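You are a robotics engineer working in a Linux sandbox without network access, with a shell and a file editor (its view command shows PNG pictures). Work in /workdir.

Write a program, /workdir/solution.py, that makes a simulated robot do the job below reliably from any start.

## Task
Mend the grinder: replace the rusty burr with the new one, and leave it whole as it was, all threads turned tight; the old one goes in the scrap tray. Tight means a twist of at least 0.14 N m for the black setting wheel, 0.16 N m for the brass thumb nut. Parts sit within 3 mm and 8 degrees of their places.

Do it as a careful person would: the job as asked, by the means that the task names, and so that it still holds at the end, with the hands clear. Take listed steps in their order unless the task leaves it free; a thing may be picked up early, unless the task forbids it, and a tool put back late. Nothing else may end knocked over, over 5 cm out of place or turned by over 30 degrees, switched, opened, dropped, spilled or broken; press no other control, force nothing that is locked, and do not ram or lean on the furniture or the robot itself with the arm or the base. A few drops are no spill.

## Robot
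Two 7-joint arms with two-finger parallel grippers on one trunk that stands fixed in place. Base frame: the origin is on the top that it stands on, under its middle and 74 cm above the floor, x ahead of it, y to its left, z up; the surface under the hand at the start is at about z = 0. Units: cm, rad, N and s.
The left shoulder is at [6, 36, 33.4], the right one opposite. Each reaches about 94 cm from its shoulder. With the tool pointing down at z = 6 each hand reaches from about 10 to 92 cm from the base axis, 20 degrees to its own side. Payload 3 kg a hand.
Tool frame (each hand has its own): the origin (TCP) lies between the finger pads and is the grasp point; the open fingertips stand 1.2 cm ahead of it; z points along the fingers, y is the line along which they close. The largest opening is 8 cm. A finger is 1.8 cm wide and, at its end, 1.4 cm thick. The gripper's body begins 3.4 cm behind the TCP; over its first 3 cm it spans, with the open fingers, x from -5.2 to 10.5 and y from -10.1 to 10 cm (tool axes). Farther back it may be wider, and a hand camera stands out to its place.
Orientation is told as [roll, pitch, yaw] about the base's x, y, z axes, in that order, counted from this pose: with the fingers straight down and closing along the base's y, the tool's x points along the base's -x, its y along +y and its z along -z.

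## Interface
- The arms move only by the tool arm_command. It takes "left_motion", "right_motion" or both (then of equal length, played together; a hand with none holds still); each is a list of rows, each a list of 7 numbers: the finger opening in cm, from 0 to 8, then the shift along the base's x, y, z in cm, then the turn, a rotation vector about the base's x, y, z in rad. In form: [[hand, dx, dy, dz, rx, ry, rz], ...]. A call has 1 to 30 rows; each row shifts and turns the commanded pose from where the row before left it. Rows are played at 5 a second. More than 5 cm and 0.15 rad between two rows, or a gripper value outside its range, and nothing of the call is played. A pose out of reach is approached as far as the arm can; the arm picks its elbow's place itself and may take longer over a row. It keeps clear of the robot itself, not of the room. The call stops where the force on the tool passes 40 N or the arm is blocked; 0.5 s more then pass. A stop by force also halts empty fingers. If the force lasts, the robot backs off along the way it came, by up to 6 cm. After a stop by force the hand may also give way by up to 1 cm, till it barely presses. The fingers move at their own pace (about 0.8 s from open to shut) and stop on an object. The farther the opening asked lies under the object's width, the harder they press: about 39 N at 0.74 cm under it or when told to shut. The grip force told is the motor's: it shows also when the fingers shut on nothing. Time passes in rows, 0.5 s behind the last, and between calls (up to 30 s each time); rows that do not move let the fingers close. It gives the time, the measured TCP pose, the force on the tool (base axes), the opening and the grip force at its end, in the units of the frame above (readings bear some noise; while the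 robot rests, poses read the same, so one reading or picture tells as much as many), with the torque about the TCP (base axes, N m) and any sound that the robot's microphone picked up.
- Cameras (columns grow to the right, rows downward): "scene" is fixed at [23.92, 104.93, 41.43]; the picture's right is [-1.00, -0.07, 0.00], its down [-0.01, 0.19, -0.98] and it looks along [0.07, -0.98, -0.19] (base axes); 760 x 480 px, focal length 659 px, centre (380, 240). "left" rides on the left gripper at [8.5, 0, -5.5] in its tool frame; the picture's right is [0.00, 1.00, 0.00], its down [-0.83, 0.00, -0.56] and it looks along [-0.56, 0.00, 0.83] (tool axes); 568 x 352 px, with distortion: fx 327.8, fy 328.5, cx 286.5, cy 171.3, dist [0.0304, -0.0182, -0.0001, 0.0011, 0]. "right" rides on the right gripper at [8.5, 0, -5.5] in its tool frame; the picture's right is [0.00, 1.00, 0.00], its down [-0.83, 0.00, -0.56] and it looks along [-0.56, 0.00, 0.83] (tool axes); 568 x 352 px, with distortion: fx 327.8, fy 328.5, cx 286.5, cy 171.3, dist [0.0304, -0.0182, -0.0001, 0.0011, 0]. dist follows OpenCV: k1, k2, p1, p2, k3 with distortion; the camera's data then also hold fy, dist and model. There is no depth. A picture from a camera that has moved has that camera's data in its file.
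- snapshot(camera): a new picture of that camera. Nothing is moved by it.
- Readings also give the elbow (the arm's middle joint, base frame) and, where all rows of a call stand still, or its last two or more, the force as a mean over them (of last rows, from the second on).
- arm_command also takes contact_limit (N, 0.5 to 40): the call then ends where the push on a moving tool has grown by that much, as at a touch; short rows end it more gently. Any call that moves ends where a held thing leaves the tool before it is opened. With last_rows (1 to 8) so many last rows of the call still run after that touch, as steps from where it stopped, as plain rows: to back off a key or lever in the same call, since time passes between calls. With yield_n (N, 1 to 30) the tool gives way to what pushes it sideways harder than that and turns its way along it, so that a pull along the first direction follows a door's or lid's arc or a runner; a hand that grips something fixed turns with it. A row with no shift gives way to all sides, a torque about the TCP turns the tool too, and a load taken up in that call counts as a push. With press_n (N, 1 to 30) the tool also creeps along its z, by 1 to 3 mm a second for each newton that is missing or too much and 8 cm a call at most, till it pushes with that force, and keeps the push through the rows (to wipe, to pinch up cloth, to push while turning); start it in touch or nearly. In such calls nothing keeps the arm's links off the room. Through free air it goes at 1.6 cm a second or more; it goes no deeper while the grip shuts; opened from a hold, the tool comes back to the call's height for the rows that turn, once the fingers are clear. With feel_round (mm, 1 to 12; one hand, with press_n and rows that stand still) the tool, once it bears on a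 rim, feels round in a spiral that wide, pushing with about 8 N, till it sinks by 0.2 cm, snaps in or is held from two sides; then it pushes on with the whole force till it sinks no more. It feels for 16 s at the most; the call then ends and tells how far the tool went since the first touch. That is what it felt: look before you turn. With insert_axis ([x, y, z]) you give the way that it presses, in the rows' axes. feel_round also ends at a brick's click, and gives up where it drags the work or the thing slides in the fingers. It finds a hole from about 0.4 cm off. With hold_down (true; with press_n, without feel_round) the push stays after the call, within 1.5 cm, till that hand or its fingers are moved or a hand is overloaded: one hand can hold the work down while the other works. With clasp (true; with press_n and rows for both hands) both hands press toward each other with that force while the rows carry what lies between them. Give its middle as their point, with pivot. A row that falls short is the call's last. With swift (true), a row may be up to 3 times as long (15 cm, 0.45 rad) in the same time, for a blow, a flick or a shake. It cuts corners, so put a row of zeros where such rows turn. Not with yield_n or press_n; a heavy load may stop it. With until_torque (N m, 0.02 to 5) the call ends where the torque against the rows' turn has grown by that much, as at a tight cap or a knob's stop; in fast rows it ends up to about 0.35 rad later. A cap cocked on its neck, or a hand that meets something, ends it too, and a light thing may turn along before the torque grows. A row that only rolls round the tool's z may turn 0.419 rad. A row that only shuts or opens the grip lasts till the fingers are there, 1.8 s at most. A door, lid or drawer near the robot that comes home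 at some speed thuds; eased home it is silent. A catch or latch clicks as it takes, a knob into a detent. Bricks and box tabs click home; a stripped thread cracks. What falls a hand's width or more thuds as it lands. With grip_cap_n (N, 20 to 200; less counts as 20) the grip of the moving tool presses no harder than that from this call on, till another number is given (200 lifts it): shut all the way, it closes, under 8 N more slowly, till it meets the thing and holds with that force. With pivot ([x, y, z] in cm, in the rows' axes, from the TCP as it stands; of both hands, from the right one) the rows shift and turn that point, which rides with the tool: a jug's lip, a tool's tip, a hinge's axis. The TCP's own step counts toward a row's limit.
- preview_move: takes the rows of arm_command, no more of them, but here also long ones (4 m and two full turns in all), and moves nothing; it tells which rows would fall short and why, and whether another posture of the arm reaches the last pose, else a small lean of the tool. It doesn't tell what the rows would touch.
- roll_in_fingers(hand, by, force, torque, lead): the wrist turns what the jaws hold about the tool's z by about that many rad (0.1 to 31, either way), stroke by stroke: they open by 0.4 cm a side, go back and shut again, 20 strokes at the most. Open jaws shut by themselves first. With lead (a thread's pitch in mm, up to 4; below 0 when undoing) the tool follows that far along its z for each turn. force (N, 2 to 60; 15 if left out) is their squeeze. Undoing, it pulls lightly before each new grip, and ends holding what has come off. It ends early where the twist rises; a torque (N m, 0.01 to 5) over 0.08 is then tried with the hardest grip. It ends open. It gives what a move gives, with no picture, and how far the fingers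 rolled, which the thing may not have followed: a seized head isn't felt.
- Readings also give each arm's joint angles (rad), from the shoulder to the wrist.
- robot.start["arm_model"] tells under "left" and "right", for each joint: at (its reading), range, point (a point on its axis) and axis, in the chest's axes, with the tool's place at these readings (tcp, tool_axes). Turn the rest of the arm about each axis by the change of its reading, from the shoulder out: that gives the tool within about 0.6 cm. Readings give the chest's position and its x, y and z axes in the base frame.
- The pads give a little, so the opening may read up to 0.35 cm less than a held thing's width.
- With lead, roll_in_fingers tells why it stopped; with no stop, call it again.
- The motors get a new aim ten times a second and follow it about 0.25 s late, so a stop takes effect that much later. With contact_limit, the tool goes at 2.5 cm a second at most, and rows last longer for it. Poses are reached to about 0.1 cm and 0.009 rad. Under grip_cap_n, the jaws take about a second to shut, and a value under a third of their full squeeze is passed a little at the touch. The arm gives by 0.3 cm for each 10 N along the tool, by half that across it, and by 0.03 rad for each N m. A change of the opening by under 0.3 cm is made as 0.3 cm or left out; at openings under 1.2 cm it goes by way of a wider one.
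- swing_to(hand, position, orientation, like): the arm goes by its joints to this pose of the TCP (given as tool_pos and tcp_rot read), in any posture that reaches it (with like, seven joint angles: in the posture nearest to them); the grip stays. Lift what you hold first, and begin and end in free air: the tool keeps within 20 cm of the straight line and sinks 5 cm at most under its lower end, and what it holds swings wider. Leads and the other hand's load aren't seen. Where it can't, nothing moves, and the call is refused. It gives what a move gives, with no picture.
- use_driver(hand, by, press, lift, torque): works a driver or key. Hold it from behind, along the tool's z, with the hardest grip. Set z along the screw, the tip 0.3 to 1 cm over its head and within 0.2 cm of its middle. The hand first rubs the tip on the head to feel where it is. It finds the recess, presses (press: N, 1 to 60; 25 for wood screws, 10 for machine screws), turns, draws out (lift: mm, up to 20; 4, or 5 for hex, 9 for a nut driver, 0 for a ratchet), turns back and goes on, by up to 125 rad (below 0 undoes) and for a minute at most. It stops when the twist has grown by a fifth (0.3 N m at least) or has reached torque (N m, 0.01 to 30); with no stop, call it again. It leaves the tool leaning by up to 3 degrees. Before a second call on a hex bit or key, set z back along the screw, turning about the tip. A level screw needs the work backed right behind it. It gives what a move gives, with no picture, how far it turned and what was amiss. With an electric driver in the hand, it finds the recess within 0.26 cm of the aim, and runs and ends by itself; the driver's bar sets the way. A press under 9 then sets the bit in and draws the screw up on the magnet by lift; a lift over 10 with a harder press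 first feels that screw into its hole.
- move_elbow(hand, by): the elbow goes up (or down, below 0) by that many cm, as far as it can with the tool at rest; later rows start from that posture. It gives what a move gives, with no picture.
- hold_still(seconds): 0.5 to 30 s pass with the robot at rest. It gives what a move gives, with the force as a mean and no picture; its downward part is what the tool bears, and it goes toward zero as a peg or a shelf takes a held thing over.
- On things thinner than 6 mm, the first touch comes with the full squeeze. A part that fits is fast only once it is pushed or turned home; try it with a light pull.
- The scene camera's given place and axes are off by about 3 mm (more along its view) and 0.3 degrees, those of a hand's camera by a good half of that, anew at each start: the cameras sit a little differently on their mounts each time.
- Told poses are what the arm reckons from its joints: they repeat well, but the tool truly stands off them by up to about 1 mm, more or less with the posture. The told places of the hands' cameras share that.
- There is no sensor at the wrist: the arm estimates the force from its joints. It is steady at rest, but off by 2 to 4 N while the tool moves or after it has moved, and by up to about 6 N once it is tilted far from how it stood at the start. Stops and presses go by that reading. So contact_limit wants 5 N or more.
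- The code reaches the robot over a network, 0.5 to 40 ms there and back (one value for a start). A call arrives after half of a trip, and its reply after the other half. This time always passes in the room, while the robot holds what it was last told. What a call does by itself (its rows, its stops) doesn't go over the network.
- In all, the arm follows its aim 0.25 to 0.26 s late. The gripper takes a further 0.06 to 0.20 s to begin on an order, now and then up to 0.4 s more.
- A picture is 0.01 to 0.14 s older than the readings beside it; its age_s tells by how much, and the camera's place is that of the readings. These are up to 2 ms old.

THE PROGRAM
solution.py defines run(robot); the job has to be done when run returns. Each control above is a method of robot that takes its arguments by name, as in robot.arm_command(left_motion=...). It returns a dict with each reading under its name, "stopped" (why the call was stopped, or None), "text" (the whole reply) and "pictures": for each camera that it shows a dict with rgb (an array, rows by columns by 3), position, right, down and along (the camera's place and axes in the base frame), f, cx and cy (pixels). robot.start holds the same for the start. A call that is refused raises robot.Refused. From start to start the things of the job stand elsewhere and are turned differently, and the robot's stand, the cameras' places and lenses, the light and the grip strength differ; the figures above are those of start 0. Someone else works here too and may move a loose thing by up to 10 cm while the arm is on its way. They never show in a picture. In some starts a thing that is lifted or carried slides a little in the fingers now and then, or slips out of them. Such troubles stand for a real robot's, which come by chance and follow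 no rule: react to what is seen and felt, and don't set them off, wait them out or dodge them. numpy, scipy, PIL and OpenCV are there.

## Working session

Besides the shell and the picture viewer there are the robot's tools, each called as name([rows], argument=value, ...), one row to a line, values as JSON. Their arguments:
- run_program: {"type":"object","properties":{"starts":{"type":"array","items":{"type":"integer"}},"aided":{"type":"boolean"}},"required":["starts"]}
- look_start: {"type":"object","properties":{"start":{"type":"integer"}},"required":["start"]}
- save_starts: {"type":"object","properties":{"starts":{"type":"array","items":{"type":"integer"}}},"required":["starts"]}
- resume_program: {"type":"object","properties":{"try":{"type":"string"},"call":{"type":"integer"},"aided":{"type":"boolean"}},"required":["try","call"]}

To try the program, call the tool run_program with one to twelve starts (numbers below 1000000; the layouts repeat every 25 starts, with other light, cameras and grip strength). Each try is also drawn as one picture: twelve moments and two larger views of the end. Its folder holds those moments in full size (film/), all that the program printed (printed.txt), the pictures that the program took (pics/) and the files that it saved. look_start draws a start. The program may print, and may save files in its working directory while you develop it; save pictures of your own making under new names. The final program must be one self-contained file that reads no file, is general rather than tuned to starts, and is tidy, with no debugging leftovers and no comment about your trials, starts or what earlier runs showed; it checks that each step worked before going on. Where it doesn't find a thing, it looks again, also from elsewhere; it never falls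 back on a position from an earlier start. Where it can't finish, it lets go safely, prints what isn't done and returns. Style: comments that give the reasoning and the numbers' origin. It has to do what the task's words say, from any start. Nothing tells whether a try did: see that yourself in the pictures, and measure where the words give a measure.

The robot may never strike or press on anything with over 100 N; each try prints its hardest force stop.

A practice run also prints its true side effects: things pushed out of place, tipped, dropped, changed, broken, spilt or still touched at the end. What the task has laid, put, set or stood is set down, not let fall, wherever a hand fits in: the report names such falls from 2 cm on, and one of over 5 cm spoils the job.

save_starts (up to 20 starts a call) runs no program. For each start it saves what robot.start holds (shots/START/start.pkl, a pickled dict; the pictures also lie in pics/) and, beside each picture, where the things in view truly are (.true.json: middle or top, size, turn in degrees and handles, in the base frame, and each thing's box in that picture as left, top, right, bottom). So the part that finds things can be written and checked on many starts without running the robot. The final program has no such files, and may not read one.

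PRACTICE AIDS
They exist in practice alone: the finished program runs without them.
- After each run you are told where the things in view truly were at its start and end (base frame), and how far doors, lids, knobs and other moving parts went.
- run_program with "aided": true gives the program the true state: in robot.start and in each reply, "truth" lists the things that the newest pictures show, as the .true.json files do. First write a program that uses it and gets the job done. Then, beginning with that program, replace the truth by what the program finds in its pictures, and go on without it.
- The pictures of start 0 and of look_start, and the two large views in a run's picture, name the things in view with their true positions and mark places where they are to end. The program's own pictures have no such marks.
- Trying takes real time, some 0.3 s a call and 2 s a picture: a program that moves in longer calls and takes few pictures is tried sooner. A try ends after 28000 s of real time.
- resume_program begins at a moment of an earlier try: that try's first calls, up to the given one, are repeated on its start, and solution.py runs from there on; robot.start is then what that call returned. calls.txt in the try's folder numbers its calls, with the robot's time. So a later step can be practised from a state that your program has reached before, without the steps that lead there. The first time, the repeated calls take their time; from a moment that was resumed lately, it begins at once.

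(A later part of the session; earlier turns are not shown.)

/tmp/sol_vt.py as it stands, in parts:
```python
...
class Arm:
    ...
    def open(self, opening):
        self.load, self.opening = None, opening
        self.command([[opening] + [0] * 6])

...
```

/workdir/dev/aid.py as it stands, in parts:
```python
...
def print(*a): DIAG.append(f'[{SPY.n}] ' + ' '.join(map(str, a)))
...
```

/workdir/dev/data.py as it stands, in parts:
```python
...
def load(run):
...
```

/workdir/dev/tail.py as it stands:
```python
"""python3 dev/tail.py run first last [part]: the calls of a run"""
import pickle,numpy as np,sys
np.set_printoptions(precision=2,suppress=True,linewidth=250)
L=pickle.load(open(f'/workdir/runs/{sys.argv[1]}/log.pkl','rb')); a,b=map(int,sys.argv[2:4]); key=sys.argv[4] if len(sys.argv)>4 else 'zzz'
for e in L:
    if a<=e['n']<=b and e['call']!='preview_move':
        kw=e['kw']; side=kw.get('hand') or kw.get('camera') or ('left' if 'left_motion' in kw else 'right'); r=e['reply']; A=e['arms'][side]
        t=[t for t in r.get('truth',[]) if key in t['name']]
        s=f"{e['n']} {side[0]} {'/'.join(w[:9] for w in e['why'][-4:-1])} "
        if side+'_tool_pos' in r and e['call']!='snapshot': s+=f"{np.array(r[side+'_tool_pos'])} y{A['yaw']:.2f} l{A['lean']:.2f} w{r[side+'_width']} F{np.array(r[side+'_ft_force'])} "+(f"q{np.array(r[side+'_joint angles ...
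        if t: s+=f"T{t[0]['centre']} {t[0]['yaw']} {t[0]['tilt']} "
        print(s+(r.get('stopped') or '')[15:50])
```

```bash
cd /workdir; cat dev/src/d_arm.py
```

```text
# ------------------------------------------------------------------------------------------------
# Arms
# ------------------------------------------------------------------------------------------------

TOOL_DOWN = np.diag([-1.0, 1.0, -1.0])  # the tool's axes at roll = pitch = yaw = 0
ROW_TURN = 0.14  # a row may turn 0.15 rad ...
ROW_ROLL = 0.418  # ... or 0.419 rad if it only rolls about the tool's z
CALL_ROWS = 30
HIGH = 46.0  # the hands start at up to this height, so the room is free there
LEANS = (-0.7, 1.15)  # the hand leans no farther, to keep the wrist off the table


@dataclass
class Pose:
    """A pose of the tool.  Its fingers always close along a level line.

    yaw is the heading of the side that faces away from the camera; it counts on past a half
    turn, as the wrist does.  lean tips the gripper's body toward that side and so lifts the camera.
    """
    tcp: np.ndarray
    yaw: float
    lean: float = 0.0

    @property
    def turn(self):
        return turn_about(UP, self.yaw) @ turn_about([0, 1, 0], self.lean) @ TOOL_DOWN

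    def near(self, other):
        return np.linalg.norm(self.tcp - other.tcp) + abs(self.yaw - other.yaw) + abs(self.lean - other.lean) < 0.01

    def shifted(self, shift):
        return Pose(self.tcp + shift, self.yaw, self.lean)

    def at_height(self, z):
        return self.shifted((z - self.tcp[2]) * UP)


class Arm:
    """One arm: its readings, what it can reach, and its moves."""

    def __init__(self, robot, side):
        self.robot, self.side = robot, side
        self.outward = 1.0 if side == 'left' else -1.0
        self.reply = robot.start
        self.load = None  # the part in the fingers
        self.span = 0.0  # the width at which they last shut
        self.mount = np.zeros(6)  # shift and turn by which the camera sits off its told place
        self.cast = None  # the camera's colour cast
        self.opening = min(self.reading('width'), 8.0)
        model = robot.start['arm_model'][side]
        shoulder, elbow, wrist = np.array(model['point'])[[0, 3, 4]]
        tool_z = self.turn[:, 2]
        self.shoulder = shoulder + robot.start['chest position']
        self.upper_arm = np.linalg.norm(elbow - shoulder)
        self.forearm = np.linalg.norm(wrist - elbow)
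        self.hand_length = (model['tcp'] - wrist) @ tool_z
        self.wrist_offset = np.linalg.norm(np.cross(model['tcp'] - wrist, tool_z))
        self.roll_middle = np.mean(model['range'][6])
        self.roll_span = np.ptp(model['range'][6]) / 2
        self.resume()

    def reading(self, name):
        return self.reply[f'{self.side}_{name}']

    @property
    def tcp(self):
        return np.array(self.reading('tool_pos'))

    @property
    def turn(self):
        return Rotation.from_euler('xyz', self.reading('tcp_rot')).as_matrix() @ TOOL_DOWN

    def resume(self):
        """Count on from the measured pose, as the robot does after a stop."""
        self.aim = self.tcp, self.turn
        x, y, z = self.turn.T
        yaw = np.arctan2(-y[0], y[1])
        self.pose = self.make_pose(self.tcp, yaw, np.arctan2(x[2], -z[2]))

    def bearing(self, point):
        return np.arctan2(point[1] - self.shoulder[1], point[0] - self.shoulder[0])

    def middle_yaw(self, point):
        """The yaw that has joint 7 in the middle of its range."""
        return self.bearing(point) + self.outward * self.roll_middle

    def make_pose(self, tcp, yaw, lean=0.0):
        """The pose with its yaw counted the way round that the wrist can get there."""
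        middle = self.middle_yaw(tcp)
        return Pose(np.array(tcp, float), middle + wrap(yaw - middle), lean)

    def posture(self, pose):
        """Roughly: elbow, wrist and flange with the elbow up, and the least slack of the joints (rad).

        The wrist's centre lies beside the tool's axis, toward the forearm, and the forearm's
        slope follows from the wrist's centre; a few rounds settle both.  Joint 6 bends 0.58 rad
        past straight, so the wrist keeps its side till the forearm is about that much steeper.
        """
        x, _, z = pose.turn.T
        flange = pose.tcp - self.hand_length * z
        along = heading(self.bearing(flange))
        for _ in range(4):
            beside = unit(along - (along @ z) * z)
            wrist = flange - self.wrist_offset * beside
            span = np.linalg.norm(wrist - self.shoulder)
            corner = (span ** 2 + self.forearm ** 2 - self.upper_arm ** 2) / (2 * span * self.forearm)
            slope = np.arcsin((wrist[2] - self.shoulder[2]) / span) - np.arccos(np.clip(corner, -1, 1))
            out = heading(self.bearing(wrist))
            along = np.cos(slope + 0.3) * out + np.sin(slope + 0.3) * UP
        elbow = wrist - self.forearm * (np.cos(slope) * out + np.sin(slope) * UP)
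        # Joint 7 follows the yaw, and makes up for joint 5 where the wrist bends to the side.
        # Short of range for either, the arm would swing its elbow out and down, onto the table.
        roll = self.outward * (pose.yaw - self.middle_yaw(flange))
        aside = wrap(-self.outward * np.arctan2(np.cross(beside, -x) @ z, -beside @ x) - self.roll_middle - roll)
        slack = min(self.roll_span - max(abs(roll), abs(roll + aside)), 2.3 - abs(aside),
                    np.arccos(np.clip(along @ z, -1, 1)) - 0.1,  # joint 6's stop
                    (span - 21) / 10,  # the elbow's stop, at about 20 cm from the shoulder
                    (self.upper_arm + self.forearm - 0.7 - span) / 6)  # stretched out
        return np.array([elbow, wrist, flange]), slack

    def line(self, goal, step):
        """Poses on the straight way from the last asked pose to the goal."""
        start = self.pose
        swing = np.hypot(goal.yaw - start.yaw, goal.lean - start.lean)
        count = int(max(np.linalg.norm(goal.tcp - start.tcp) / step, swing / ROW_TURN)) + 1
        return [Pose(start.tcp + k * (goal.tcp - start.tcp), start.yaw + k * (goal.yaw - start.yaw),
                     start.lean + k * (goal.lean - start.lean))
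                for k in np.arange(1, count + 1) / count]

    def polar(self, pose):
        """A pose as reach and bearing from the shoulder, height, yaw and lean."""
        return np.array([apart(pose.tcp, self.shoulder), self.bearing(pose.tcp), pose.tcp[2], pose.yaw, pose.lean])

    def from_polar(self, reach, bearing, z, yaw, lean=0.0):
        return Pose(self.shoulder * [1, 1, 0] + reach * heading(bearing) + z * UP, yaw, lean)

    def arc(self, start, goal, step=4.0):
        """Poses on a curve round the shoulder; unlike a line it never cuts in toward the arm."""
        a, b = self.polar(start), self.polar(goal)
        length = np.linalg.norm((b - a)[:3] * [1, max(a[0], b[0]), 1])
        count = int(max(length / step, np.linalg.norm((b - a)[3:]) / ROW_TURN)) + 1
        return [self.from_polar(*values) for values in np.linspace(a, b, count + 1)[1:]]

    def rows(self, poses):
        """Rows through the poses, rounded as the robot rounds them, and the aim they end at."""
        (tcp, turn), rows = self.aim, []
        for pose in poses:
            shift = np.round(pose.tcp - tcp, 2)
            swing = np.round(Rotation.from_matrix(pose.turn @ turn.T).as_rotvec(), 3)
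            tcp, turn = tcp + shift, turn_about(swing, 1) @ turn
            rows.append([self.opening, *shift, *swing])
        return rows, (tcp, turn)

    def can_play(self, poses):
        """Ask the robot whether it could follow the poses; it knows its own body best."""
        poses = poses[::-(len(poses) // CALL_ROWS + 1)][::-1]
        reply = self.robot.preview_move(**{f'{self.side}_motion': np.array(self.rows(poses)[0]).tolist()})
        return f'{self.side} hand would fall short' not in reply

    def command(self, rows, **options):
        """Play rows; True if they ran to their end.  Raises Lost if the load has gone."""
        self.reply = self.robot.arm_command(**{f'{self.side}_motion': np.array(rows, float).tolist()}, **options)
        stopped = self.reply['stopped']
        if stopped or 'press_n' in options:
            self.resume()
        if self.load and self.reading('width') < self.span / 2:
            lost, self.load = self.load, None
            lost.follow(self)
            raise Lost(f'the {lost.name} slipped out of the fingers', lost)
        return not stopped

    def play(self, poses, **options):
        for first in range(0, len(poses), CALL_ROWS):
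            batch = poses[first:first + CALL_ROWS]
            rows, self.aim = self.rows(batch)
            self.pose = batch[-1]
            if not self.command(rows, **options):
                return False
        return True

    def move(self, goal, step=3.0, **options):
        return self.play(self.line(goal, step), **options)

    def shift(self, by, step=3.0, **options):
        return self.move(self.pose.shifted(by), step, **options)

    def settle(self, goal):
        """Go to a pose close by, and trim off the millimetre by which the arm may miss it."""
        self.move(goal, 1.0)
        for _ in range(2):
            miss = goal.tcp - self.tcp
            if np.linalg.norm(miss[:2]) < 0.025 and abs(miss[2]) < 0.06:
                break
            self.shift(miss)

    def stretch_out(self, bearing, z):
        """Reach out level, with the shoulder facing the hand and the upper arm leaning toward it."""
        tcp = self.from_polar(60, bearing, z, bearing).tcp
        self.reply = self.robot.swing_to(hand=self.side, position=tcp.tolist(), orientation=[0, 0, float(bearing)],
                                         like=[float(-self.outward * bearing), 0.1, 0, 1.6, 0, 1.3, 0])
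        self.resume()

    def raise_elbow(self):
        """The arm lets its elbow drift outward, or swings it there at a tight spot; posture() has it up."""
        if np.linalg.norm(self.posture(self.pose)[0][0] - self.reading('elbow')) > 9:
            self.reply = self.robot.move_elbow(hand=self.side, by=30)

    def look(self):
        return View(self.robot.snapshot(camera=self.side)['pictures'][self.side], self)

    def open(self, opening):
        self.load, self.opening = None, opening
        self.command([[opening] + [0] * 6])

    def release(self):
        self.open(min(self.reading('width') + 1.0, 8.0))

    def grip(self, part, squeeze=40.0):
        """Shut the fingers on a part with at most that force."""
        self.opening = 0.0
        self.command([[0] * 7], grip_cap_n=squeeze)
        self.span = self.reading('width')
        # The pads give by 0.35 cm at most; a fallen part may be caught anywhere, but is nowhere under 1.2 cm.
        if self.span < 0.8 or (abs(self.span - part.width) > 0.35 and not part.tumbled):
            raise Lost(f'the fingers did not shut on the {part.name}', part)

    def roll(self, yaw, rise=0.0):
        """Roll the upright tool about its own axis to a yaw, in the longest rows allowed."""
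        count = int(abs(yaw - self.pose.yaw) / ROW_ROLL) + 1
        turns = np.diff(np.round(np.linspace(0, yaw - self.pose.yaw, count + 1), 3))
        rises = np.diff(np.round(np.linspace(0, rise, count + 1), 2))
        self.aim = self.aim[0] + rises.sum() * UP, turn_about(UP, turns.sum()) @ self.aim[1]
        self.pose = Pose(self.pose.tcp + rises.sum() * UP, self.pose.yaw + turns.sum())
        return self.command([[self.opening, 0, 0, dz, 0, 0, a] for dz, a in zip(rises, turns)])

    def feel_down(self, reach, force):
        """Press the load down and feel round in a spiral (reach in mm) till it finds its hole."""
        self.command([[0] * 7] * 2, press_n=force, feel_round=reach, insert_axis=[0, 0, -1])


def hand_boxes(opening):
    """The gripper as boxes in the tool's axes: rows of (lower corner, upper corner)."""
    gap = opening / 2
    boxes = [[(-2.1, -10.2, -5.0), (2.1, 10.2, -3.4)],  # the palm's narrow front
             [(-3.2, -10.4, -10.5), (3.2, 10.4, -4.8)],  # its body
             [(-5.2, -3.0, -10.0), (-3.0, 3.0, -4.3)],  # the box on its back
             [(7.0, -2.5, -9.0), (10.6, 2.5, -3.6)],  # the camera
             [(3.0, -2.5, -11.5), (9.5, 2.5, -6.5)]]  # the camera's bracket
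    for side in (-1, 1):
        for thick, z0, z1 in ((1.4, -1.0, 1.2), (2.7, -3.4, -1.0)):  # a finger's end and its root
            y0, y1 = sorted([side * gap, side * (gap + thick)])
            boxes.append([(-0.95, y0, z0), (0.95, y1, z1)])
    return np.array(boxes)


def hand_corners(opening):
    return np.array([corner for box in hand_boxes(opening) for corner in itertools.product(*box.T)])


def hand_depth(ups):
    """How far the gripper reaches under the TCP, with a millimetre to spare, given the way up in its axes."""
    return 0.1 - (hand_corners(0.0) @ ups.T).min(0)


def landing_leans(part):
    """Leans at which to set a held part down, and how far from upright each leaves it.

    The first raises it most, the second just enough to tip it the same way, and the third is the
    easiest for the arm.  The camera on one side and the box on the other limit the lean near the
    table; a fallen part is let go of from up to 1.2 cm if that is what it takes.
    """
    leans = np.append(np.linspace(*LEANS, 60), np.clip(part.upright_lean(), *LEANS))
    ups = np.column_stack([np.sin(leans), 0 * leans, -np.cos(leans)])
    falls = np.maximum(hand_depth(ups) - part.depth(ups), 0)
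    tilts = np.arccos(np.clip(ups @ part.in_hand[1][:, 2], -1, 1))
    heights = part.depth(ups) + ups @ (part.in_hand[0] + part.in_hand[1] @ part.shape.cloud.mean(0))  # of its middle
    costs = (np.maximum(tilts - 0.3, 0) + 0.2 * tilts + 0.08 * falls + 0.02 * heights + 0.01 * np.abs(leans),
             np.abs(leans - 0.2) + 10 * part.resting_tilt(tilts + 0.05), np.abs(leans - 0.2))
    best = [np.argmin(np.where(falls < 1.2, cost, np.inf)) for cost in costs]
    return leans[best], tilts[best]


def trunk_balls(working, idle):
    """The robot's post, the arms' bases and the idle upper arm as balls: rows of (x, y, z, radius)."""
    balls = [(0, 0, 3, 5.2), (1.5, 0, 9, 5), (-6, 0, 10, 5)]
    balls += [(-0.23 * (z - 10), 0, z, 3.2) for z in range(14, 80, 4)]
    for arm, height in ((working, 30), (idle, 70)):
        x, y, _ = arm.shoulder
        balls += [(x, y, z, 6) for z in range(15, height, 5)] + [(x - 9, y, 2, 9)]
        # The foot, with the margin that the robot keeps from it: 11 cm round up to 15 cm high.
        balls += [(*point, 3.5) for z in (2, 7, 11.5) for point in circle(7.5, z, count=14) + [x, y, 0]]
        side = heading(arm.bearing(arm.tcp) + np.pi / 2)
        balls += [(*(arm.shoulder + k * side), 6.2) for k in (-7.5, -4, 0, 4, 7.5)]
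    return np.array(balls, float)


class Room:
    """How much room one arm has at a pose, among balls that stand for all else."""

    PLENTY = 4.0
    THICKNESS = np.array([[5.5], [6.0], [6.0], [5.0], [4.5], [4.0]])  # the radii of the links

    def __init__(self, arm, balls, opening, load=None):
        self.corners = hand_corners(opening)
        self.bodies = [(np.zeros(3), np.eye(3), hand_boxes(opening))]  # place and axes on the tool, and boxes in those axes
        if load:
            self.bodies.append((*load.in_hand, np.array([[corners.min(0), corners.max(0)] for corners in load.shape.corners])))
        self.arm, self.balls = arm, balls

    def clearance(self, pose):
        """The least gap to anything, in cm; below zero if the pose is out of reach."""
        (elbow, wrist, flange), slack = self.arm.posture(pose)
        turn = pose.turn
        if slack < 0.1 or pose.tcp[2] + (self.corners @ turn[2]).min() < -0.05:
            return 10 * min(slack - 0.1, 0.0) - 0.1
        centres, radii = self.balls[:, :3], self.balls[:, 3]
        gaps = [self.PLENTY]
        near = np.linalg.norm(centres - pose.tcp, axis=1) - radii < 21
        for place, axes, boxes in self.bodies if near.any() else ():
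            local = (((centres[near] - pose.tcp) @ turn - place) @ axes)[:, None]
            outside = np.maximum(np.maximum(boxes[:, 0] - local, local - boxes[:, 1]), 0)
            gaps.append((np.sqrt((outside ** 2).sum(2).min(1)) - radii[near]).min())
        # The forearm reaches round the wrist on the trunk's side, 13 cm out; when the elbow drifts,
        # that bulge swings back by up to 0.4 rad.
        z = turn[:, 2]
        bulge = wrist + 8.5 * self.arm.outward * unit(np.cross(z, flange - wrist))
        swung = flange + turn_about(z, 0.4 * self.arm.outward) @ (bulge - flange)
        ends = np.array([(pose.tcp - 15 * z, flange - 4 * z), (flange, wrist), (wrist, elbow),
                         (wrist, bulge), (bulge, swung), (bulge, (wrist + elbow) / 2)])
        runs, offsets = ends[:, 1] - ends[:, 0], centres - ends[:, :1]
        along = (offsets @ runs[..., None])[..., 0]
        shares = np.clip(along / (runs ** 2).sum(1)[:, None], 0, 1)
        squares = (offsets ** 2).sum(2) - 2 * shares * along + shares ** 2 * (runs ** 2).sum(1)[:, None]
        return min(*gaps, (np.sqrt(np.abs(squares)) - radii - self.THICKNESS).min())

    def merit(self, pose):
        """Rates a pose to work at, coming from above: room counts first, then slack in the joints."""
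        gap = self.clearance(pose)
        for rise in (4, 8):
            if gap > 0.2:
                gap = min(gap, self.clearance(pose.shifted(rise * UP)))
        if gap <= 0.2:
            return -np.inf
        return 2 * np.sqrt(gap) + 3 * min(self.arm.posture(pose)[1], 0.6)


class Route:
    """The clear ways of a hand from where it is to a goal, each as a list of corners."""

    def __init__(self, arm, room, goal):
        self.arm, self.room, self.start, self.goal = arm, room, arm.pose, goal
        self.tightest = min(room.clearance(self.start) - 0.05, 0.2)

    def clear(self, a, b):
        """A way keeps 0.9 cm from things, and 0.2 cm over its ends; it may leave a start that is tighter."""
        for pose in self.arm.arc(a, b, 2.0)[::-1]:
            over = min(apart(pose.tcp, self.start.tcp) + 5 * abs(pose.yaw - self.start.yaw),
                       apart(pose.tcp, self.goal.tcp) + 5 * abs(pose.yaw - self.goal.yaw)) < 1.0
            leaving = np.linalg.norm(pose.tcp - self.start.tcp) < 5.0 and self.tightest < 0.2
            if self.room.clearance(pose) < (self.tightest if leaving else 0.2 if over else 0.9):
                return False
        return True

    def plain(self):
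        """Ways up, across and down, short ones first.

        Across is either straight round the shoulder, with the hand turning early, evenly or late,
        or by a detour that swings nearer to the shoulder or farther from it.
        """
        arm, start, goal, ways = self.arm, self.start, self.goal, []
        low, high = sorted([start.tcp[2], goal.tcp[2]])
        bearing, sweep = arm.bearing(start.tcp), arm.bearing(goal.tcp) - arm.bearing(start.tcp)
        detours = [[], [Pose(goal.tcp, start.yaw + sweep, start.lean)], [Pose(start.tcp, goal.yaw - sweep, goal.lean)]]
        for reach, roll in itertools.product((32, 40, 48), np.linspace(start.yaw, goal.yaw - sweep, 3)):
            detours.append([arm.from_polar(reach, bearing + k * sweep, 0, roll + k * sweep) for k in (0.2, 0.8)])
            detours.append([arm.from_polar(reach, (bearing + sweep / 2) / 2, 0, roll + sweep / 2)])
        for z in (*np.arange(high, max(high, HIGH) + 0.1, 3.0), *np.arange(high - 3, max(low, 20), -3.0)):
            for detour in detours:
                corners = [pose.at_height(z) for pose in (start, *detour, goal)]
                length = sum(apart(a.tcp, b.tcp) for a, b in zip(corners, corners[1:]))
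                ways.append((length + 2 * abs(z - high) + 5 * len(detour), [start, *corners, goal]))
        for _, corners in sorted(ways, key=lambda way: way[0]):
            if all(self.clear(a, b) for a, b in list(zip(corners, corners[1:]))[::-1]):
                yield corners

    def winding(self):
        """Ways through a net of free poses, strewn round both ends and between them, for tight places."""
        ends = np.array([self.arm.polar(self.start), self.arm.polar(self.goal)])
        scale = np.array([1, 45, 1, 10, 15])  # about how far the hand moves for each
        dice = np.random.default_rng(0)
        shares = dice.uniform(-0.5, 1.5, (900, 1)).clip(0, 1)
        strewn = ends[0] + shares * (ends[1] - ends[0]) + dice.normal(0, 1, (900, 5)) * dice.uniform(1, 14, (900, 1)) / scale
        strewn[:, 2] += dice.uniform(0, 1, 900) ** 3 * (HIGH - strewn[:, 2])
        free = (node for node in strewn if node[2] > 6 and self.room.clearance(self.arm.from_polar(*node)) > 1.5)
        nodes = np.array([*ends, *itertools.islice(free, 250)])
        poses = [self.arm.from_polar(*node) for node in nodes]
        costs = 3 + np.linalg.norm((nodes[:, None] - nodes) * scale, axis=2) ** 1.2
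        checked = set()
        for _ in range(300):  # take the shortest way, and strike out its first hop that is not clear
            before = dijkstra(costs, indices=1, return_predecessors=True)[1]
            if before[0] < 0:
                return
            way = [0]
            while way[-1] != 1:
                way.append(before[way[-1]])
            for a, b in zip(way, way[1:]):
                if (a, b) not in checked and not self.clear(poses[a], poses[b]):
                    break
                checked.add((a, b))
            else:
                yield [poses[index] for index in way]
                a, b = way[len(way) // 2 - 1], way[len(way) // 2]
            costs[a, b] = costs[b, a] = np.inf
```

```bash
cd /workdir; cat dev/src/a_head.py dev/src/b_shapes.py
```

```text
"""Mend the spice grinder: change its rusty burr for the new one.

From the top down the shaft carries a thumb nut, the crank, the setting wheel, the hopper and
the burr.  They are taken off in that order and stood on the table, the rusty burr goes into
the scrap tray, and the stack is built up again on the new burr and screwed tight.

Lengths are in cm, angles in rad, forces in N and twists in N m, all in the base frame.
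"""
import itertools
from dataclasses import dataclass, replace

import cv2
import numpy as np
from scipy import ndimage
from scipy.linalg import block_diag
from scipy.sparse.csgraph import dijkstra
from scipy.spatial import ConvexHull
from scipy.spatial.transform import Rotation

UP = np.array([0.0, 0.0, 1.0])
TURN = 2 * np.pi


class Stuck(Exception):
    """The job cannot go on."""


class Lost(Exception):
    """A step has failed and is to be tried afresh, after a search for the thing, if one is named."""

    def __init__(self, message, thing=None):
        super().__init__(message)
        self.thing = thing


class NoWay(Lost):
    """An arm cannot get to where it was meant to go."""


def turn_about(axis, angle):
    return Rotation.from_rotvec(np.asarray(axis, float) * angle).as_matrix()


def heading(angle):
    return np.array([np.cos(angle), np.sin(angle), 0.0])


def wrap(angle, period=TURN):
    return (angle + period / 2) % period - period / 2


def unit(vector):
    return vector / max(np.linalg.norm(vector), 1e-9)


def apart(a, b):
    """Distance between two points as seen from above."""
    return float(np.hypot(a[0] - b[0], a[1] - b[1]))


# ------------------------------------------------------------------------------------------------
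# The things: their measured shapes and how each is handled
# ------------------------------------------------------------------------------------------------

def circle(radius, z, x=0.0, count=32):
    angles = np.arange(count) * TURN / count
    return np.column_stack([x + radius * np.cos(angles), radius * np.sin(angles), np.full(count, float(z))])


def oblong(x0, x1, half, z, cut=0.0):
    """The corners of a level rectangle, cut off by so much."""
    side = [(x0, half - cut), (x0 + cut, half), (x1 - cut, half), (x1, half - cut)]
    return np.array([(x, y, z) for x, y in side] + [(x, -y, z) for x, y in side[::-1]], float)


def square(half, z, cut=0.0):
    return oblong(-half, half, half, z, cut)


def lathe(*profile, x=0.0):
    """A round piece, from (radius, height) pairs."""
    return [circle(radius, z, x) for radius, z in profile]


def slab(half, z0, z1, bevel=0.0):
    """A square piece with bevelled edges."""
    return [square(half - bevel, z0), square(half, z0 + bevel, bevel),
            square(half, z1 - bevel, bevel), square(half - bevel, z1)]


def along_loop(loop, spacing, measure=None):
    """Evenly spaced points on a closed line, and the way the line runs at each.

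    The spacing is taken along measure, another drawing of the same line, if that is given.
    """
    measure = loop if measure is None else measure
    lengths = np.linalg.norm(np.roll(measure, -1, 0) - measure, axis=1)
    ends = np.cumsum(lengths)
    count = int(np.clip(ends[-1] / spacing, 8, 300))
    marks = (np.arange(count) + 0.5) * ends[-1] / count
    side = np.searchsorted(ends, marks)
    runs = (np.roll(loop, -1, 0) - loop)[side]
    return loop[side] + runs * (1 - (ends[side] - marks) / lengths[side])[:, None], runs


class Shape:
    """A thing's form in its own axes, with the origin under its middle and z along its axis.

    pieces: convex pieces, each a list of level loops; their outlines show as edges in a picture.
    rims:   further loops that show as edges.
    marks:  (colour, weight, points): what colour a picture has, or lacks, where the points fall.
    """

    def __init__(self, pieces, rims=(), marks=()):
        self.pieces, self.rims, self.marks = list(pieces), list(rims), list(marks)
        self.colour = marks[0][0] if marks else None
        self.corners = [np.vstack(piece) for piece in pieces]
        self.faces = [np.unique(ConvexHull(corners).equations.round(3), axis=0) for corners in self.corners]
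        layers = [layer for piece in pieces for low, high in zip(piece, piece[1:])
                  for layer in np.linspace(low, high, int(abs(high[0, 2] - low[0, 2]) / 1.5) + 2)]
        points = np.vstack([along_loop(layer, 0.7)[0] for layer in layers])
        self.cloud = points[np.unique(np.round(points / 0.5), axis=0, return_index=True)[1]]
        self.extremes = np.vstack(self.corners)

    def carrying(self, other, height):
        """This shape with another one on its axis."""
        lift = height * UP
        return Shape(self.pieces + [[loop + lift for loop in piece] for piece in other.pieces],
                     self.rims + [rim + lift for rim in other.rims],
                     self.marks + [(colour, weight / 2, points + lift) for colour, weight, points in other.marks if colour == 'brass'])


def dots(radius, z, x=0.0):
    return circle(radius, z, x, 10)


def frame(half, z):
    return along_loop(square(half, z), half / 2)[0]


SHAFT_TOP = 16.6
BODY = Shape([slab(5.93, 0, 1.3, 0.15), slab(4.88, 1.3, 6.72), slab(5.47, 6.72, 7.04, 0.15),
              lathe((0.38, 7.1), (0.38, 14.3), (0.21, 16.5))], [circle(2.57, 7.84)],
             marks=[('grey', 1.0, frame(4.7, 7.1)), ('grey', -0.7, frame(6.8, 7.1)), ('wood', 0.3, dots(11.5, 0))])
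TRAY = Shape([[square(5.25, 0, 0.73), square(5.45, 2.05, 0.73)]],
             marks=[('blue', 1.0, frame(4.5, 1.5)), ('blue', -0.7, frame(6.5, 1.5))])
BOARD = Shape([slab(4.97, 0, 0.85)], [square(4.52, 0.85)],
              marks=[('grey', 1.0, frame(4.2, 0.6)), ('grey', -0.7, frame(6.0, 0.6)), ('wood', 0.3, frame(6.0, 0.6))])
NUT = Shape([lathe((1.15, 0), (1.23, 0.2), (1.23, 1.17), (1.14, 1.37), (0.91, 1.62), (0.25, 1.72))],
            [circle(1.15, 0), circle(0.35, 0)],
            marks=[('brass', 1.0, dots(0.7, 0.9)), ('brass', -0.6, dots(2.3, 0.9))])
WHEEL = Shape([lathe((1.53, 0), (1.53, 1.24))], [circle(1.53, 1.24), circle(0.42, 1.24), circle(0.42, 0)],
              marks=[('dark', 1.0, dots(1.0, 0.7)), ('dark', -0.6, dots(2.6, 0.7))])
BURR_PIECES = [lathe((1.67, 0), (1.68, 1.25), (1.36, 1.9), (0.95, 2.57))]
# Bright steel mirrors what it stands on, so a burr's outline is faint and its hole counts threefold.
BURR_RIMS = [circle(0.95, 2.57)] + 3 * [circle(0.45, 2.57), circle(0.45, 0)]
BURR = Shape(BURR_PIECES, BURR_RIMS, marks=[('grey', 1.0, dots(0.7, 2.6))])
RUSTY = Shape(BURR_PIECES, BURR_RIMS, marks=[('rust', 1.0, dots(1.0, 1.3)), ('rust', -0.6, dots(3.0, 1.3))])
HOPPER = Shape([lathe((2.38, 0), (2.34, 3.3)), lathe((2.34, 3.3), (2.82, 4.7), (2.86, 5.8))],
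               [circle(2.86, 5.8), circle(2.66, 5.8), circle(1.0, 5.8), circle(0.43, 5.8),
                circle(2.38, 0), circle(1.9, 0), oblong(1.0, 2.6, 0.4, 5.8), oblong(-2.6, -1.0, 0.4, 5.8)],
               marks=[('brass', 1.0, np.vstack([dots(2.3, 5.3), dots(1.5, 2.5)])), ('brass', -0.6, dots(5.0, 3.0))])
CRANK = Shape([lathe((1.08, 0), (1.08, 1.3)), [oblong(0.8, 7.9, 0.64, 0.37), oblong(0.8, 7.9, 0.64, 0.97)],
               lathe((0.6, 0.97), (1.12, 2.25), (1.16, 3.48), (0.85, 3.85), x=7.08)],
              [circle(1.08, 1.3), square(0.3, 1.3), circle(1.08, 0)],
              marks=[('grey', 1.0, np.vstack([dots(0.6, 1.0), np.linspace((1.5, 0, 0.9), (5.5, 0, 0.9), 10)])),
                     ('grey', -0.6, oblong(-2.5, 6, 2.3, 0.6, 2.0))])


@dataclass(eq=False)
class Thing:
    name: str
    shape: Shape
    place: np.ndarray = None
    turn: np.ndarray = None

    @property
    def yaw(self):
        return float(np.arctan2(self.turn[1, 0], self.turn[0, 0]))

    @property
    def tilt(self):
        return float(np.arccos(np.clip(self.turn[2, 2], -1, 1)))

    @property
    def round(self):
        return False

    def stand(self, place, yaw=0.0):
        self.place, self.turn = np.array(place, float), turn_about(UP, yaw)

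    def world(self, points):
        return self.place + points @ self.turn.T


@dataclass(eq=False)
class Part(Thing):
    seat: float = 0.0  # the height of its foot on the grinder
    grip: float = 0.0  # the TCP's height over its foot: the fingertips stay just off what it stands on
    width: float = 0.0  # between the shut fingers
    opening: float = 0.0  # of the fingers on their way round it
    lean: float = 0.0  # of the hand that takes it off the shaft or puts it on
    holds: tuple = ()  # its yaws as seen from the hand, if it is not round
    rests: tuple = ()  # the turns in which it can lie on the table, upright first
    handles: tuple = ()  # points in round pieces, by which it is gripped when it has fallen over
    pitch: float = 0.0  # of its thread
    entry: float = 0.0  # how far over its seat the thread begins
    tight: float = 0.0  # the twist that the task asks for
    squeeze: float = 40.0  # while it is screwed on
    mounted: bool = True
    rise: float = 0.0  # how far over its seat it now sits
    in_hand: tuple = None
    tumbled: bool = False  # whether it was gripped as it lay, rather than upright about its axis

    @property
    def fallen(self):
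        return self.tilt > 0.25

    @property
    def round(self):
        """Whether it looks the same at any yaw."""
        return not self.holds and abs(self.turn[2, 2]) > 0.95

    def lay(self, point, spot, turn):
        """Rest the part in that turn on the level of a spot, with a point of it over the spot."""
        self.place, self.turn = spot - np.append(turn[:2] @ point, (self.shape.extremes @ turn[2]).min()), turn

    def turn_over(self):
        self.place, self.turn = self.world(self.shape.extremes[:, 2].max() * UP), self.turn * [1, -1, -1]

    def resting_tilt(self, tilt):
        """Upright, on its side or upside down: how it ends at the worst if let go of at a tilt."""
        edge = np.arctan2(self.width / 2, self.shape.cloud[:, 2].mean())  # where its middle is over its rim
        return np.digitize(tilt + 0.17, [edge, np.pi - edge]) * TURN / 4

    def come_to_rest(self, spot):
        tilt = self.resting_tilt(self.tilt) * self.tumbled
        self.turn = turn_about(unit(np.cross(self.turn[:, 2], UP)), self.tilt - tilt) @ self.turn
        self.lay(np.zeros(3), spot, self.turn if tilt else turn_about(UP, self.yaw) @ self.rests[0])

    def hold(self, tool):
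        """Note where the part sits in the axes of a tool that grips it as it stands."""
        self.in_hand = (self.place - tool.tcp) @ tool.turn, tool.turn.T @ self.turn
        self.tumbled = self.fallen or apart(tool.tcp, self.place) > 0.6

    def follow(self, tool):
        self.place, self.turn = tool.tcp + tool.turn @ self.in_hand[0], tool.turn @ self.in_hand[1]

    def depth(self, ups):
        """How far the held part reaches under the TCP, given the way up in the tool's axes."""
        return -((self.in_hand[0] + self.shape.extremes @ self.in_hand[1].T) @ ups.T).min(0)

    def upright_lean(self):
        """The lean of the hand at which the held part stands upright."""
        x, _, z = self.in_hand[1][:, 2]
        return float(np.arctan2(x, -z))


def make_parts():
    tipped = lambda *degrees: tuple(turn_about([0, 1, 0], np.radians(angle)) for angle in degrees)
    on_axis = lambda *heights: tuple(z * UP for z in heights)
    behind = np.radians([0, 8, -8, 15, -15])
    burr = dict(seat=7.7, width=3.3, opening=5.0, lean=np.radians(44), rests=tipped(0, 90, 120, 180), handles=on_axis(0.8))
    return (Part('thumb nut', NUT, seat=15.6, grip=1.3, width=2.42, opening=4.4, rests=tipped(0, 90, 180),
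                 handles=on_axis(0.75), pitch=0.08, entry=0.5, tight=0.16),
            Part('crank', CRANK, seat=14.3, grip=1.35, width=2.05, opening=4.0, holds=(*behind, *(np.pi + behind[::-1])),
                 rests=tipped(2, -161) + tuple(turn_about([1, 0, 0], angle) for angle in np.radians([76, -76, 90, -90])),
                 handles=(np.array([7.08, 0, 2.8]),)),
            Part('setting wheel', WHEEL, seat=13.0, grip=1.35, width=3.08, opening=5.0, rests=tipped(0, 90),
                 handles=on_axis(0.62, 0.2, 1.04), pitch=0.125, entry=0.52, tight=0.14, squeeze=30.0),
            Part('hopper', HOPPER, seat=7.1, grip=6.5, width=5.7, opening=7.7, holds=tuple(np.arange(36) * TURN / 36),
                 rests=tipped(0, 83, 180), handles=on_axis(5.2, 1.2)),
            Part('rusty burr', RUSTY, grip=1.75, **burr),
            Part('new burr', BURR, grip=1.9, mounted=False, **burr))
```

```bash
cd /workdir; python3 dev/tail.py 033_start3 186 292 | cut -c1-220 | head -120
```

```text
186 l <genexpr>/look_at/<genexpr> 
188 l <genexpr>/travel/play [29.78 -5.81 27.44] y-3.40 l0.00 w8.0 F[-1.1 -0.6  2.1] 
189 l <genexpr>/look_at/<genexpr> 
190 l straighte/reach_for/open [29.77 -5.78 27.39] y-3.40 l0.00 w4.4 F[-2.4 -0.1  0.9] 
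192 l travel_to/travel/play [25.04 -4.49 27.36] y-4.42 l0.00 w4.4 F[-0.5 -1.3 -1.2] 
193 l travel_to/travel/play [24.98 -4.55 20.85] y-4.42 l0.00 w4.4 F[-1.6  1.5  0.6] 
195 l straighte/reach_for/see 
196 l reach_for/move/play [24.97 -4.55 20.89] y-4.42 l0.00 w4.4 F[-1.5  1.4  0.6] 
197 l reach_for/move/play [24.93 -4.49 16.87] y-4.42 l0.00 w4.4 F[ 0.3 -0.7  0.5] 
198 l straighte/reach_for/see 
199 l settle/move/play [25.05 -4.46 16.92] y-4.42 l0.00 w4.4 F[-1.3  0.1  1.7] 
200 l shift/move/play [24.94 -4.48 16.87] y-4.42 l0.00 w4.4 F[-0.5 -0.8  0.8] 
201 l shift/move/play [25.06 -4.58 16.87] y-4.42 l0.00 w4.4 F[-1.8 -0.7  0.4] 
202 l straighte/twist/grip [25.03 -4.59 16.87] y-4.42 l0.00 w2.42 F[-3.  -0.4  0.4] 
203 l straighte/twist/roll [25.06 -4.48 16.88] y-3.62 l0.00 w2.41 F[-2.7 -1.7 -0.5] 
204 l straighte/twist/open [25.06 -4.48 16.88] y-3.62 l0.00 w3.4 F[-2.7 -0.8 -0.8] 
205 l straighte/withdraw/open [25.06 -4.48 16.87] y-3.62 l0.00 w4.4 F[-2.9 -0.7 -0.6] 
206 l withdraw/move/play [25.06 -4.54 20.82] y-3.62 l0.00 w4.4 F[ 0.1 -0.6 -0.1] 
208 l travel_to/travel/play [24.22 -8.88 20.75] y-1.75 l0.00 w4.4 F[-1.4 -0.9  0. ] 
210 l settle/move/play [24.18 -8.86 15.71] y-1.75 l0.00 w4.4 F[-0.1  0.2 -0.7] 
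211 l shift/move/play [24.29 -8.82 15.64] y-1.75 l0.00 w4.4 F[-1.1 -0.4  0. ] 
212 l shift/move/play [24.17 -8.85 15.61] y-1.75 l0.00 w4.4 F[-1.6 -1.4 -0.4] 
213 l check/straighte/grip [24.2  -8.86 15.64] y-1.75 l0.00 w1.36 F[ 1.  -1.6  0.4] 
214 l settle/move/play [24.42 -8.89 15.62] y-1.69 l0.00 w1.37 F[-3.8  0.5  0.1] 
215 l shift/move/play [24.43 -8.89 15.62] y-1.69 l0.00 w1.37 F[-5.  -1.  -0.4] 
216 l shift/move/play [24.44 -8.89 15.62] y-1.69 l0.00 w1.37 F[-7.3 -2.5 -2.6] 
217 l straighte/withdraw/open [24.44 -8.89 15.62] y-1.69 l0.00 w3.96 F[-2.2 -0.8 -0.7] 
218 l withdraw/move/play [24.64 -8.86 20.84] y-1.69 l0.00 w3.96 F[-1.  -1.  -1.6] 
219 l straighte/reach_for/open [24.64 -8.87 20.83] y-1.69 l0.00 w4.36 F[-0.8 -1.1 -1.7] 
221 l travel_to/travel/play [24.63 -8.86 20.93] y-1.69 l0.00 w4.36 F[-0.1 -1.6 -2.1] 
222 l travel_to/travel/play [24.97 -4.56 20.92] y-4.42 l0.00 w4.36 F[-1.9 -1.1  1.3] 
224 l straighte/reach_for/see 
225 l reach_for/move/play [24.98 -4.55 20.9 ] y-4.42 l0.00 w4.36 F[-1.9 -1.1  1.3] 
226 l reach_for/move/play [24.99 -4.49 16.91] y-4.42 l0.00 w4.36 F[-2.1 -1.5  2.7] 
227 l straighte/reach_for/see 
228 l settle/move/play [24.99 -4.5  16.93] y-4.42 l0.00 w4.36 F[-2.1 -1.6  2.8] 
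229 l shift/move/play [25.09 -4.46 16.92] y-4.42 l0.00 w4.36 F[-2.3 -2.3  0.5] 
230 l shift/move/play [25.04 -4.59 16.79] y-4.42 l0.00 w4.36 F[-0.4  0.   1.6] 
231 l straighte/screw_dow/see 
232 l settle/move/play [25.   -4.49 16.9 ] y-4.42 l0.00 w4.36 F[-1.7 -0.1  1.5] 
234 l straighte/screw_dow/roll [24.98 -4.49 16.88] y0.58 l0.00 w4.36 F[-1.3 -1.7 -0.5] 
235 l screw_dow/twist/grip [25.   -4.49 16.88] y0.58 l0.00 w2.4 F[-1.2 -2.9  0.5] 
236 l screw_dow/twist/roll [25.02 -4.49 16.86] y-0.62 l0.00 w2.45 F[-0.7 -1.2  0.9] 
237 l screw_dow/twist/open [25.02 -4.48 16.86] y-0.62 l0.00 w3.44 F[-0.7 -0.8  0.8] 
238 l screw_dow/twist/grip [25.02 -4.49 16.86] y-0.62 l0.00 w2.44 F[-0.8 -0.9  0.9] 
239 l screw_dow/twist/roll [25.01 -4.48 16.85] y-0.87 l0.00 w2.41 F[-0.4 -1.9  1.2] 
240 l screw_dow/twist/open [25.01 -4.48 16.85] y-0.87 l0.00 w3.41 F[ 0.2 -2.2  0.4] 
241 l screw_dow/twist/grip [25.01 -4.48 16.85] y-0.87 l0.00 w2.4 F[ 0.1 -2.4  0.5] 
242 l screw_dow/twist/roll [25.01 -4.48 16.85] y-1.12 l0.00 w2.45 F[-1.9  0.   0.7] 
243 l screw_dow/twist/open [25.   -4.48 16.86] y-1.12 l0.00 w3.45 F[-1.1  0.4  1.3] 
244 l screw_dow/twist/grip [25.   -4.48 16.86] y-1.12 l0.00 w2.44 F[-1.2  0.3  1.2] 
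245 l screw_dow/twist/roll [25.   -4.47 16.86] y-1.37 l0.00 w2.41 F[-0.1  0.2  0.4] 
246 l screw_dow/twist/open [25.   -4.47 16.86] y-1.37 l0.00 w3.4 F[-0.6 -1.1  1.2] 
247 l screw_dow/twist/grip [25.   -4.47 16.86] y-1.37 l0.00 w2.4 F[-0.9 -1.3  1.2] 
248 l screw_dow/twist/roll [25.   -4.47 16.86] y-1.62 l0.00 w2.45 F[-1.4 -1.4  1. ] 
249 l screw_dow/twist/open [25.   -4.46 16.85] y-1.62 l0.00 w3.44 F[-1.6 -1.1  1.4] 
250 l screw_dow/twist/grip [25.01 -4.48 16.95] y-1.62 l0.00 w2.43 F[0.1 4.8 2.6] 
251 l screw_dow/twist/roll [25.   -4.5  16.93] y-1.87 l0.00 w2.42 F[-0.3  0.1  0.7] 
252 l screw_dow/twist/open [25.01 -4.5  16.92] y-1.87 l0.00 w3.42 F[-0.2  0.5  0.6] 
253 l screw_dow/twist/grip [25.01 -4.5  16.92] y-1.87 l0.00 w2.41 F[-0.3  0.7  0.9] 
254 l screw_dow/twist/roll [25.01 -4.48 16.92] y-2.12 l0.00 w2.44 F[-1.2 -0.4  1.9] 
255 l screw_dow/twist/open [25.01 -4.48 16.91] y-2.12 l0.00 w3.44 F[ 0.  -1.   0.2] 
256 l screw_dow/twist/grip [25.01 -4.48 16.91] y-2.12 l0.00 w2.43 F[ 0.6 -1.6  0.3] 
257 l screw_dow/twist/roll [25.02 -4.47 16.91] y-2.37 l0.00 w2.42 F[-2.   0.9 -1.9] 
258 l screw_dow/twist/open [25.03 -4.47 16.91] y-2.37 l0.00 w3.42 F[-2.2  0.8 -2. ] 
259 l screw_dow/twist/grip [25.03 -4.47 16.91] y-2.37 l0.00 w2.41 F[-2.4  0.9 -1.8] 
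260 l screw_dow/twist/roll [25.05 -4.47 16.91] y-2.62 l0.00 w2.43 F[ 0.3 -2.2  0.2] 
261 l screw_dow/twist/open [25.05 -4.47 16.9 ] y-2.62 l0.00 w3.43 F[-1.  -1.2  0.9] 
262 l screw_dow/twist/grip [25.05 -4.47 16.9 ] y-2.62 l0.00 w2.42 F[-1.  -1.4  0.9] 
263 l screw_dow/twist/roll [25.06 -4.48 16.9 ] y-2.87 l0.00 w2.43 F[ 2.7  1.3 -0.3] 
264 l screw_dow/twist/open [25.05 -4.47 16.9 ] y-2.87 l0.00 w3.43 F[-0.7  0.9  0. ] 
265 l screw_dow/twist/grip [25.06 -4.46 16.91] y-2.87 l0.00 w2.42 F[-0.9  0.7  0.1] 
266 l screw_dow/twist/roll [25.03 -4.48 16.92] y-3.12 l0.00 w2.43 F[-2.6 -1.1  0.2] 
267 l screw_dow/twist/open [25.04 -4.47 16.91] y-3.12 l0.00 w3.43 F[-2.1 -0.6 -0.1] 
268 l screw_dow/twist/grip [25.04 -4.48 16.91] y-3.12 l0.00 w2.43 F[-2.2 -0.8  0.1] 
269 l screw_dow/twist/roll [25.05 -4.49 16.91] y-3.37 l0.00 w2.44 F[-0.7  1.6 -0.1] 
270 l screw_dow/twist/open [25.05 -4.49 16.9 ] y-3.37 l0.00 w3.43 F[-0.4  2.  -0.2] 
271 l screw_dow/twist/grip [25.05 -4.49 16.9 ] y-3.37 l0.00 w2.42 F[-0.6  2.2  0.8] 
272 l screw_dow/twist/roll [25.05 -4.5  16.91] y-3.62 l0.00 w2.43 F[-2.9 -0.3  0.4] 
273 l screw_dow/twist/open [25.05 -4.5  16.9 ] y-3.62 l0.00 w3.42 F[-2.7  0.3  0.4] 
274 l screw_dow/twist/grip [25.05 -4.5  16.9 ] y-3.62 l0.00 w2.42 F[-3.3 -0.2  0.6] 
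275 l screw_dow/twist/roll [25.04 -4.52 16.88] y-3.87 l0.00 w2.44 F[-1.2 -1.2 -0.5] 
276 l screw_dow/twist/open [25.04 -4.52 16.87] y-3.87 l0.00 w3.44 F[-0.8 -0.7 -0.7] 
277 l straighte/withdraw/open [25.04 -4.52 16.87] y-3.87 l0.00 w4.44 F[-1.  -0.7 -0.6] 
278 l withdraw/move/play [24.97 -4.54 20.8 ] y-3.87 l0.00 w4.44 F[-2.7  0.5 -0.2] 
279 l inspect/inspect/open [25.06 -4.52 20.79] y-3.87 l0.00 w8.0 F[-0.9  1.1 -0.4] 
281 l <genexpr>/travel/play [25.06 -4.51 27.46] y-3.87 l0.00 w8.0 F[-2.8 -0.2 -1.8] 
282 l <genexpr>/travel/play [28.52 -7.98 27.38] y-3.93 l0.00 w8.0 F[-2.7 -2.8  0.8] 
283 l <genexpr>/look_at/<genexpr> 
285 l <genexpr>/travel/play [28.57 -1.06 27.41] y-2.36 l0.00 w8.0 F[-2.  -0.1  2. ] 
286 l <genexpr>/look_at/<genexpr> 
287 l straighte/reach_for/open [28.56 -1.07 27.4 ] y-2.36 l0.00 w4.4 F[-2.1 -0.1  1.9] 
289 l travel_to/travel/play [24.99 -4.5  27.43] y-4.42 l0.00 w4.4 F[-0.9 -0.1 -0.2] 
290 l travel_to/travel/play [25.   -4.53 20.87] y-4.42 l0.00 w4.4 F[-1.5 -0.3  1.6] 
292 l straighte/reach_for/see 
```

```bash
cd /workdir; cat dev/tail.py; cat > dev/t_ease.py <<'EOF'
import sys,pickle,numpy as np
for name in sys.argv[1:]:
    log=pickle.load(open(f'runs/{name}/log.pkl','rb'))
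    print('==',name, type(log[0]), list(log[10].keys()) if isinstance(log[10],dict) else len(log[10]))
EOF
python3 dev/t_ease.py 033_start3
```

```text
"""python3 dev/tail.py run first last [part]: the calls of a run"""
import pickle,numpy as np,sys
np.set_printoptions(precision=2,suppress=True,linewidth=250)
L=pickle.load(open(f'/workdir/runs/{sys.argv[1]}/log.pkl','rb')); a,b=map(int,sys.argv[2:4]); key=sys.argv[4] if len(sys.argv)>4 else 'zzz'
for e in L:
    if a<=e['n']<=b and e['call']!='preview_move':
        kw=e['kw']; side=kw.get('hand') or kw.get('camera') or ('left' if 'left_motion' in kw else 'right'); r=e['reply']; A=e['arms'][side]
        t=[t for t in r.get('truth',[]) if key in t['name']]
        s=f"{e['n']} {side[0]} {'/'.join(w[:9] for w in e['why'][-4:-1])} "
        if side+'_tool_pos' in r and e['call']!='snapshot': s+=f"{np.array(r[side+'_tool_pos'])} y{A['yaw']:.2f} l{A['lean']:.2f} w{r[side+'_width']} F{np.array(r[side+'_ft_force'])} "+(f"q{np.array(r[side+'_joint angles'])} e{np.round(r[side+'_elbow'])} " if len(sys.argv)>5 else '')
        if t: s+=f"T{t[0]['centre']} {t[0]['yaw']} {t[0]['tilt']} "
        print(s+(r.get('stopped') or '')[15:50])
== 033_start3 <class 'dict'> ['n', 'call', 'tag', 'why', 'kw', 'reply', 'cam', 'arms', 'belief']
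```

```bash
cd /workdir; cat > dev/t_ease.py <<'EOF'
import sys,pickle,numpy as np
for name in sys.argv[1:]:
    L=pickle.load(open(f'runs/{name}/log.pkl','rb'))
    print('==',name); out=[]; prev=None
    for e in L:
        if e['call']!='arm_command': continue
        kw=e['kw']; side='left' if 'left_motion' in kw else 'right'; r=e['reply']; why=e['why']
        if 'twist' in why and 'open' in why:
            tw=prev[side+'_moment'][2]-r[side+'_moment'][2]
            out.append(('EASE ' if 'screw_down' not in why else '')+'%.2f'%tw)
        if 'straighten_crank' in why and 'settle' in why and r[side+'_width']<2: out.append('[F %.1f]'%np.hypot(*r[side+'_ft_force'][:2]))
        if 'inspect' in why and out and out[-1]!='\n': out.append('\n')
        prev=r
    print(' '.join(out))
EOF
python3 dev/t_ease.py 033_start3 033_start5 033_start13 033_start10; grep -h "grasp_force\|grip" runs/033_start3/printed.txt | head -3
```

```text
== 033_start3
EASE 0.03 [F 1.5] [F 1.9] [F 3.4] 0.14 0.13 0.26 0.13 0.34 
 EASE -0.17 [F 5.0] [F 7.7] [F 9.8] 0.15 0.11 0.24 0.01 0.37 0.39 
 EASE -0.12 [F 3.8] [F 5.1] [F 7.7] 0.14 0.23 0.23 0.09 0.22 0.10 0.16 0.07 0.23 0.17 0.20 0.04 0.26 0.23 
 EASE -0.21 [F 4.2] [F 6.9] [F 7.1] 0.22 0.27 0.16 0.19 0.22 0.20 0.19 0.07 0.31 

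== 033_start5
EASE 0.00 [F 2.3] [F 5.4] [F 5.5] 0.18 0.23 0.30 0.36 
 EASE -0.03 [F 1.2] [F 3.2] [F 3.1] 0.26 0.16 0.22 0.14 0.31 
 EASE -0.27 [F 2.8] 0.25 0.28 
 EASE -0.20 [F 1.7] 0.27 0.27 

== 033_start13
EASE -0.09 [F 5.0] [F 5.3] [F 7.4] 0.03 0.41 0.21 0.08 0.43 
 EASE -0.25 [F 4.1] [F 8.5] [F 10.9] 0.09 0.14 0.28 0.29 

== 033_start10
EASE 0.04 [F 1.0] [F 4.3] [F 4.3] 0.13 0.28 0.31 
 EASE -0.06 [F 6.6] [F 8.9] [F 9.0] 0.32 0.26 
```

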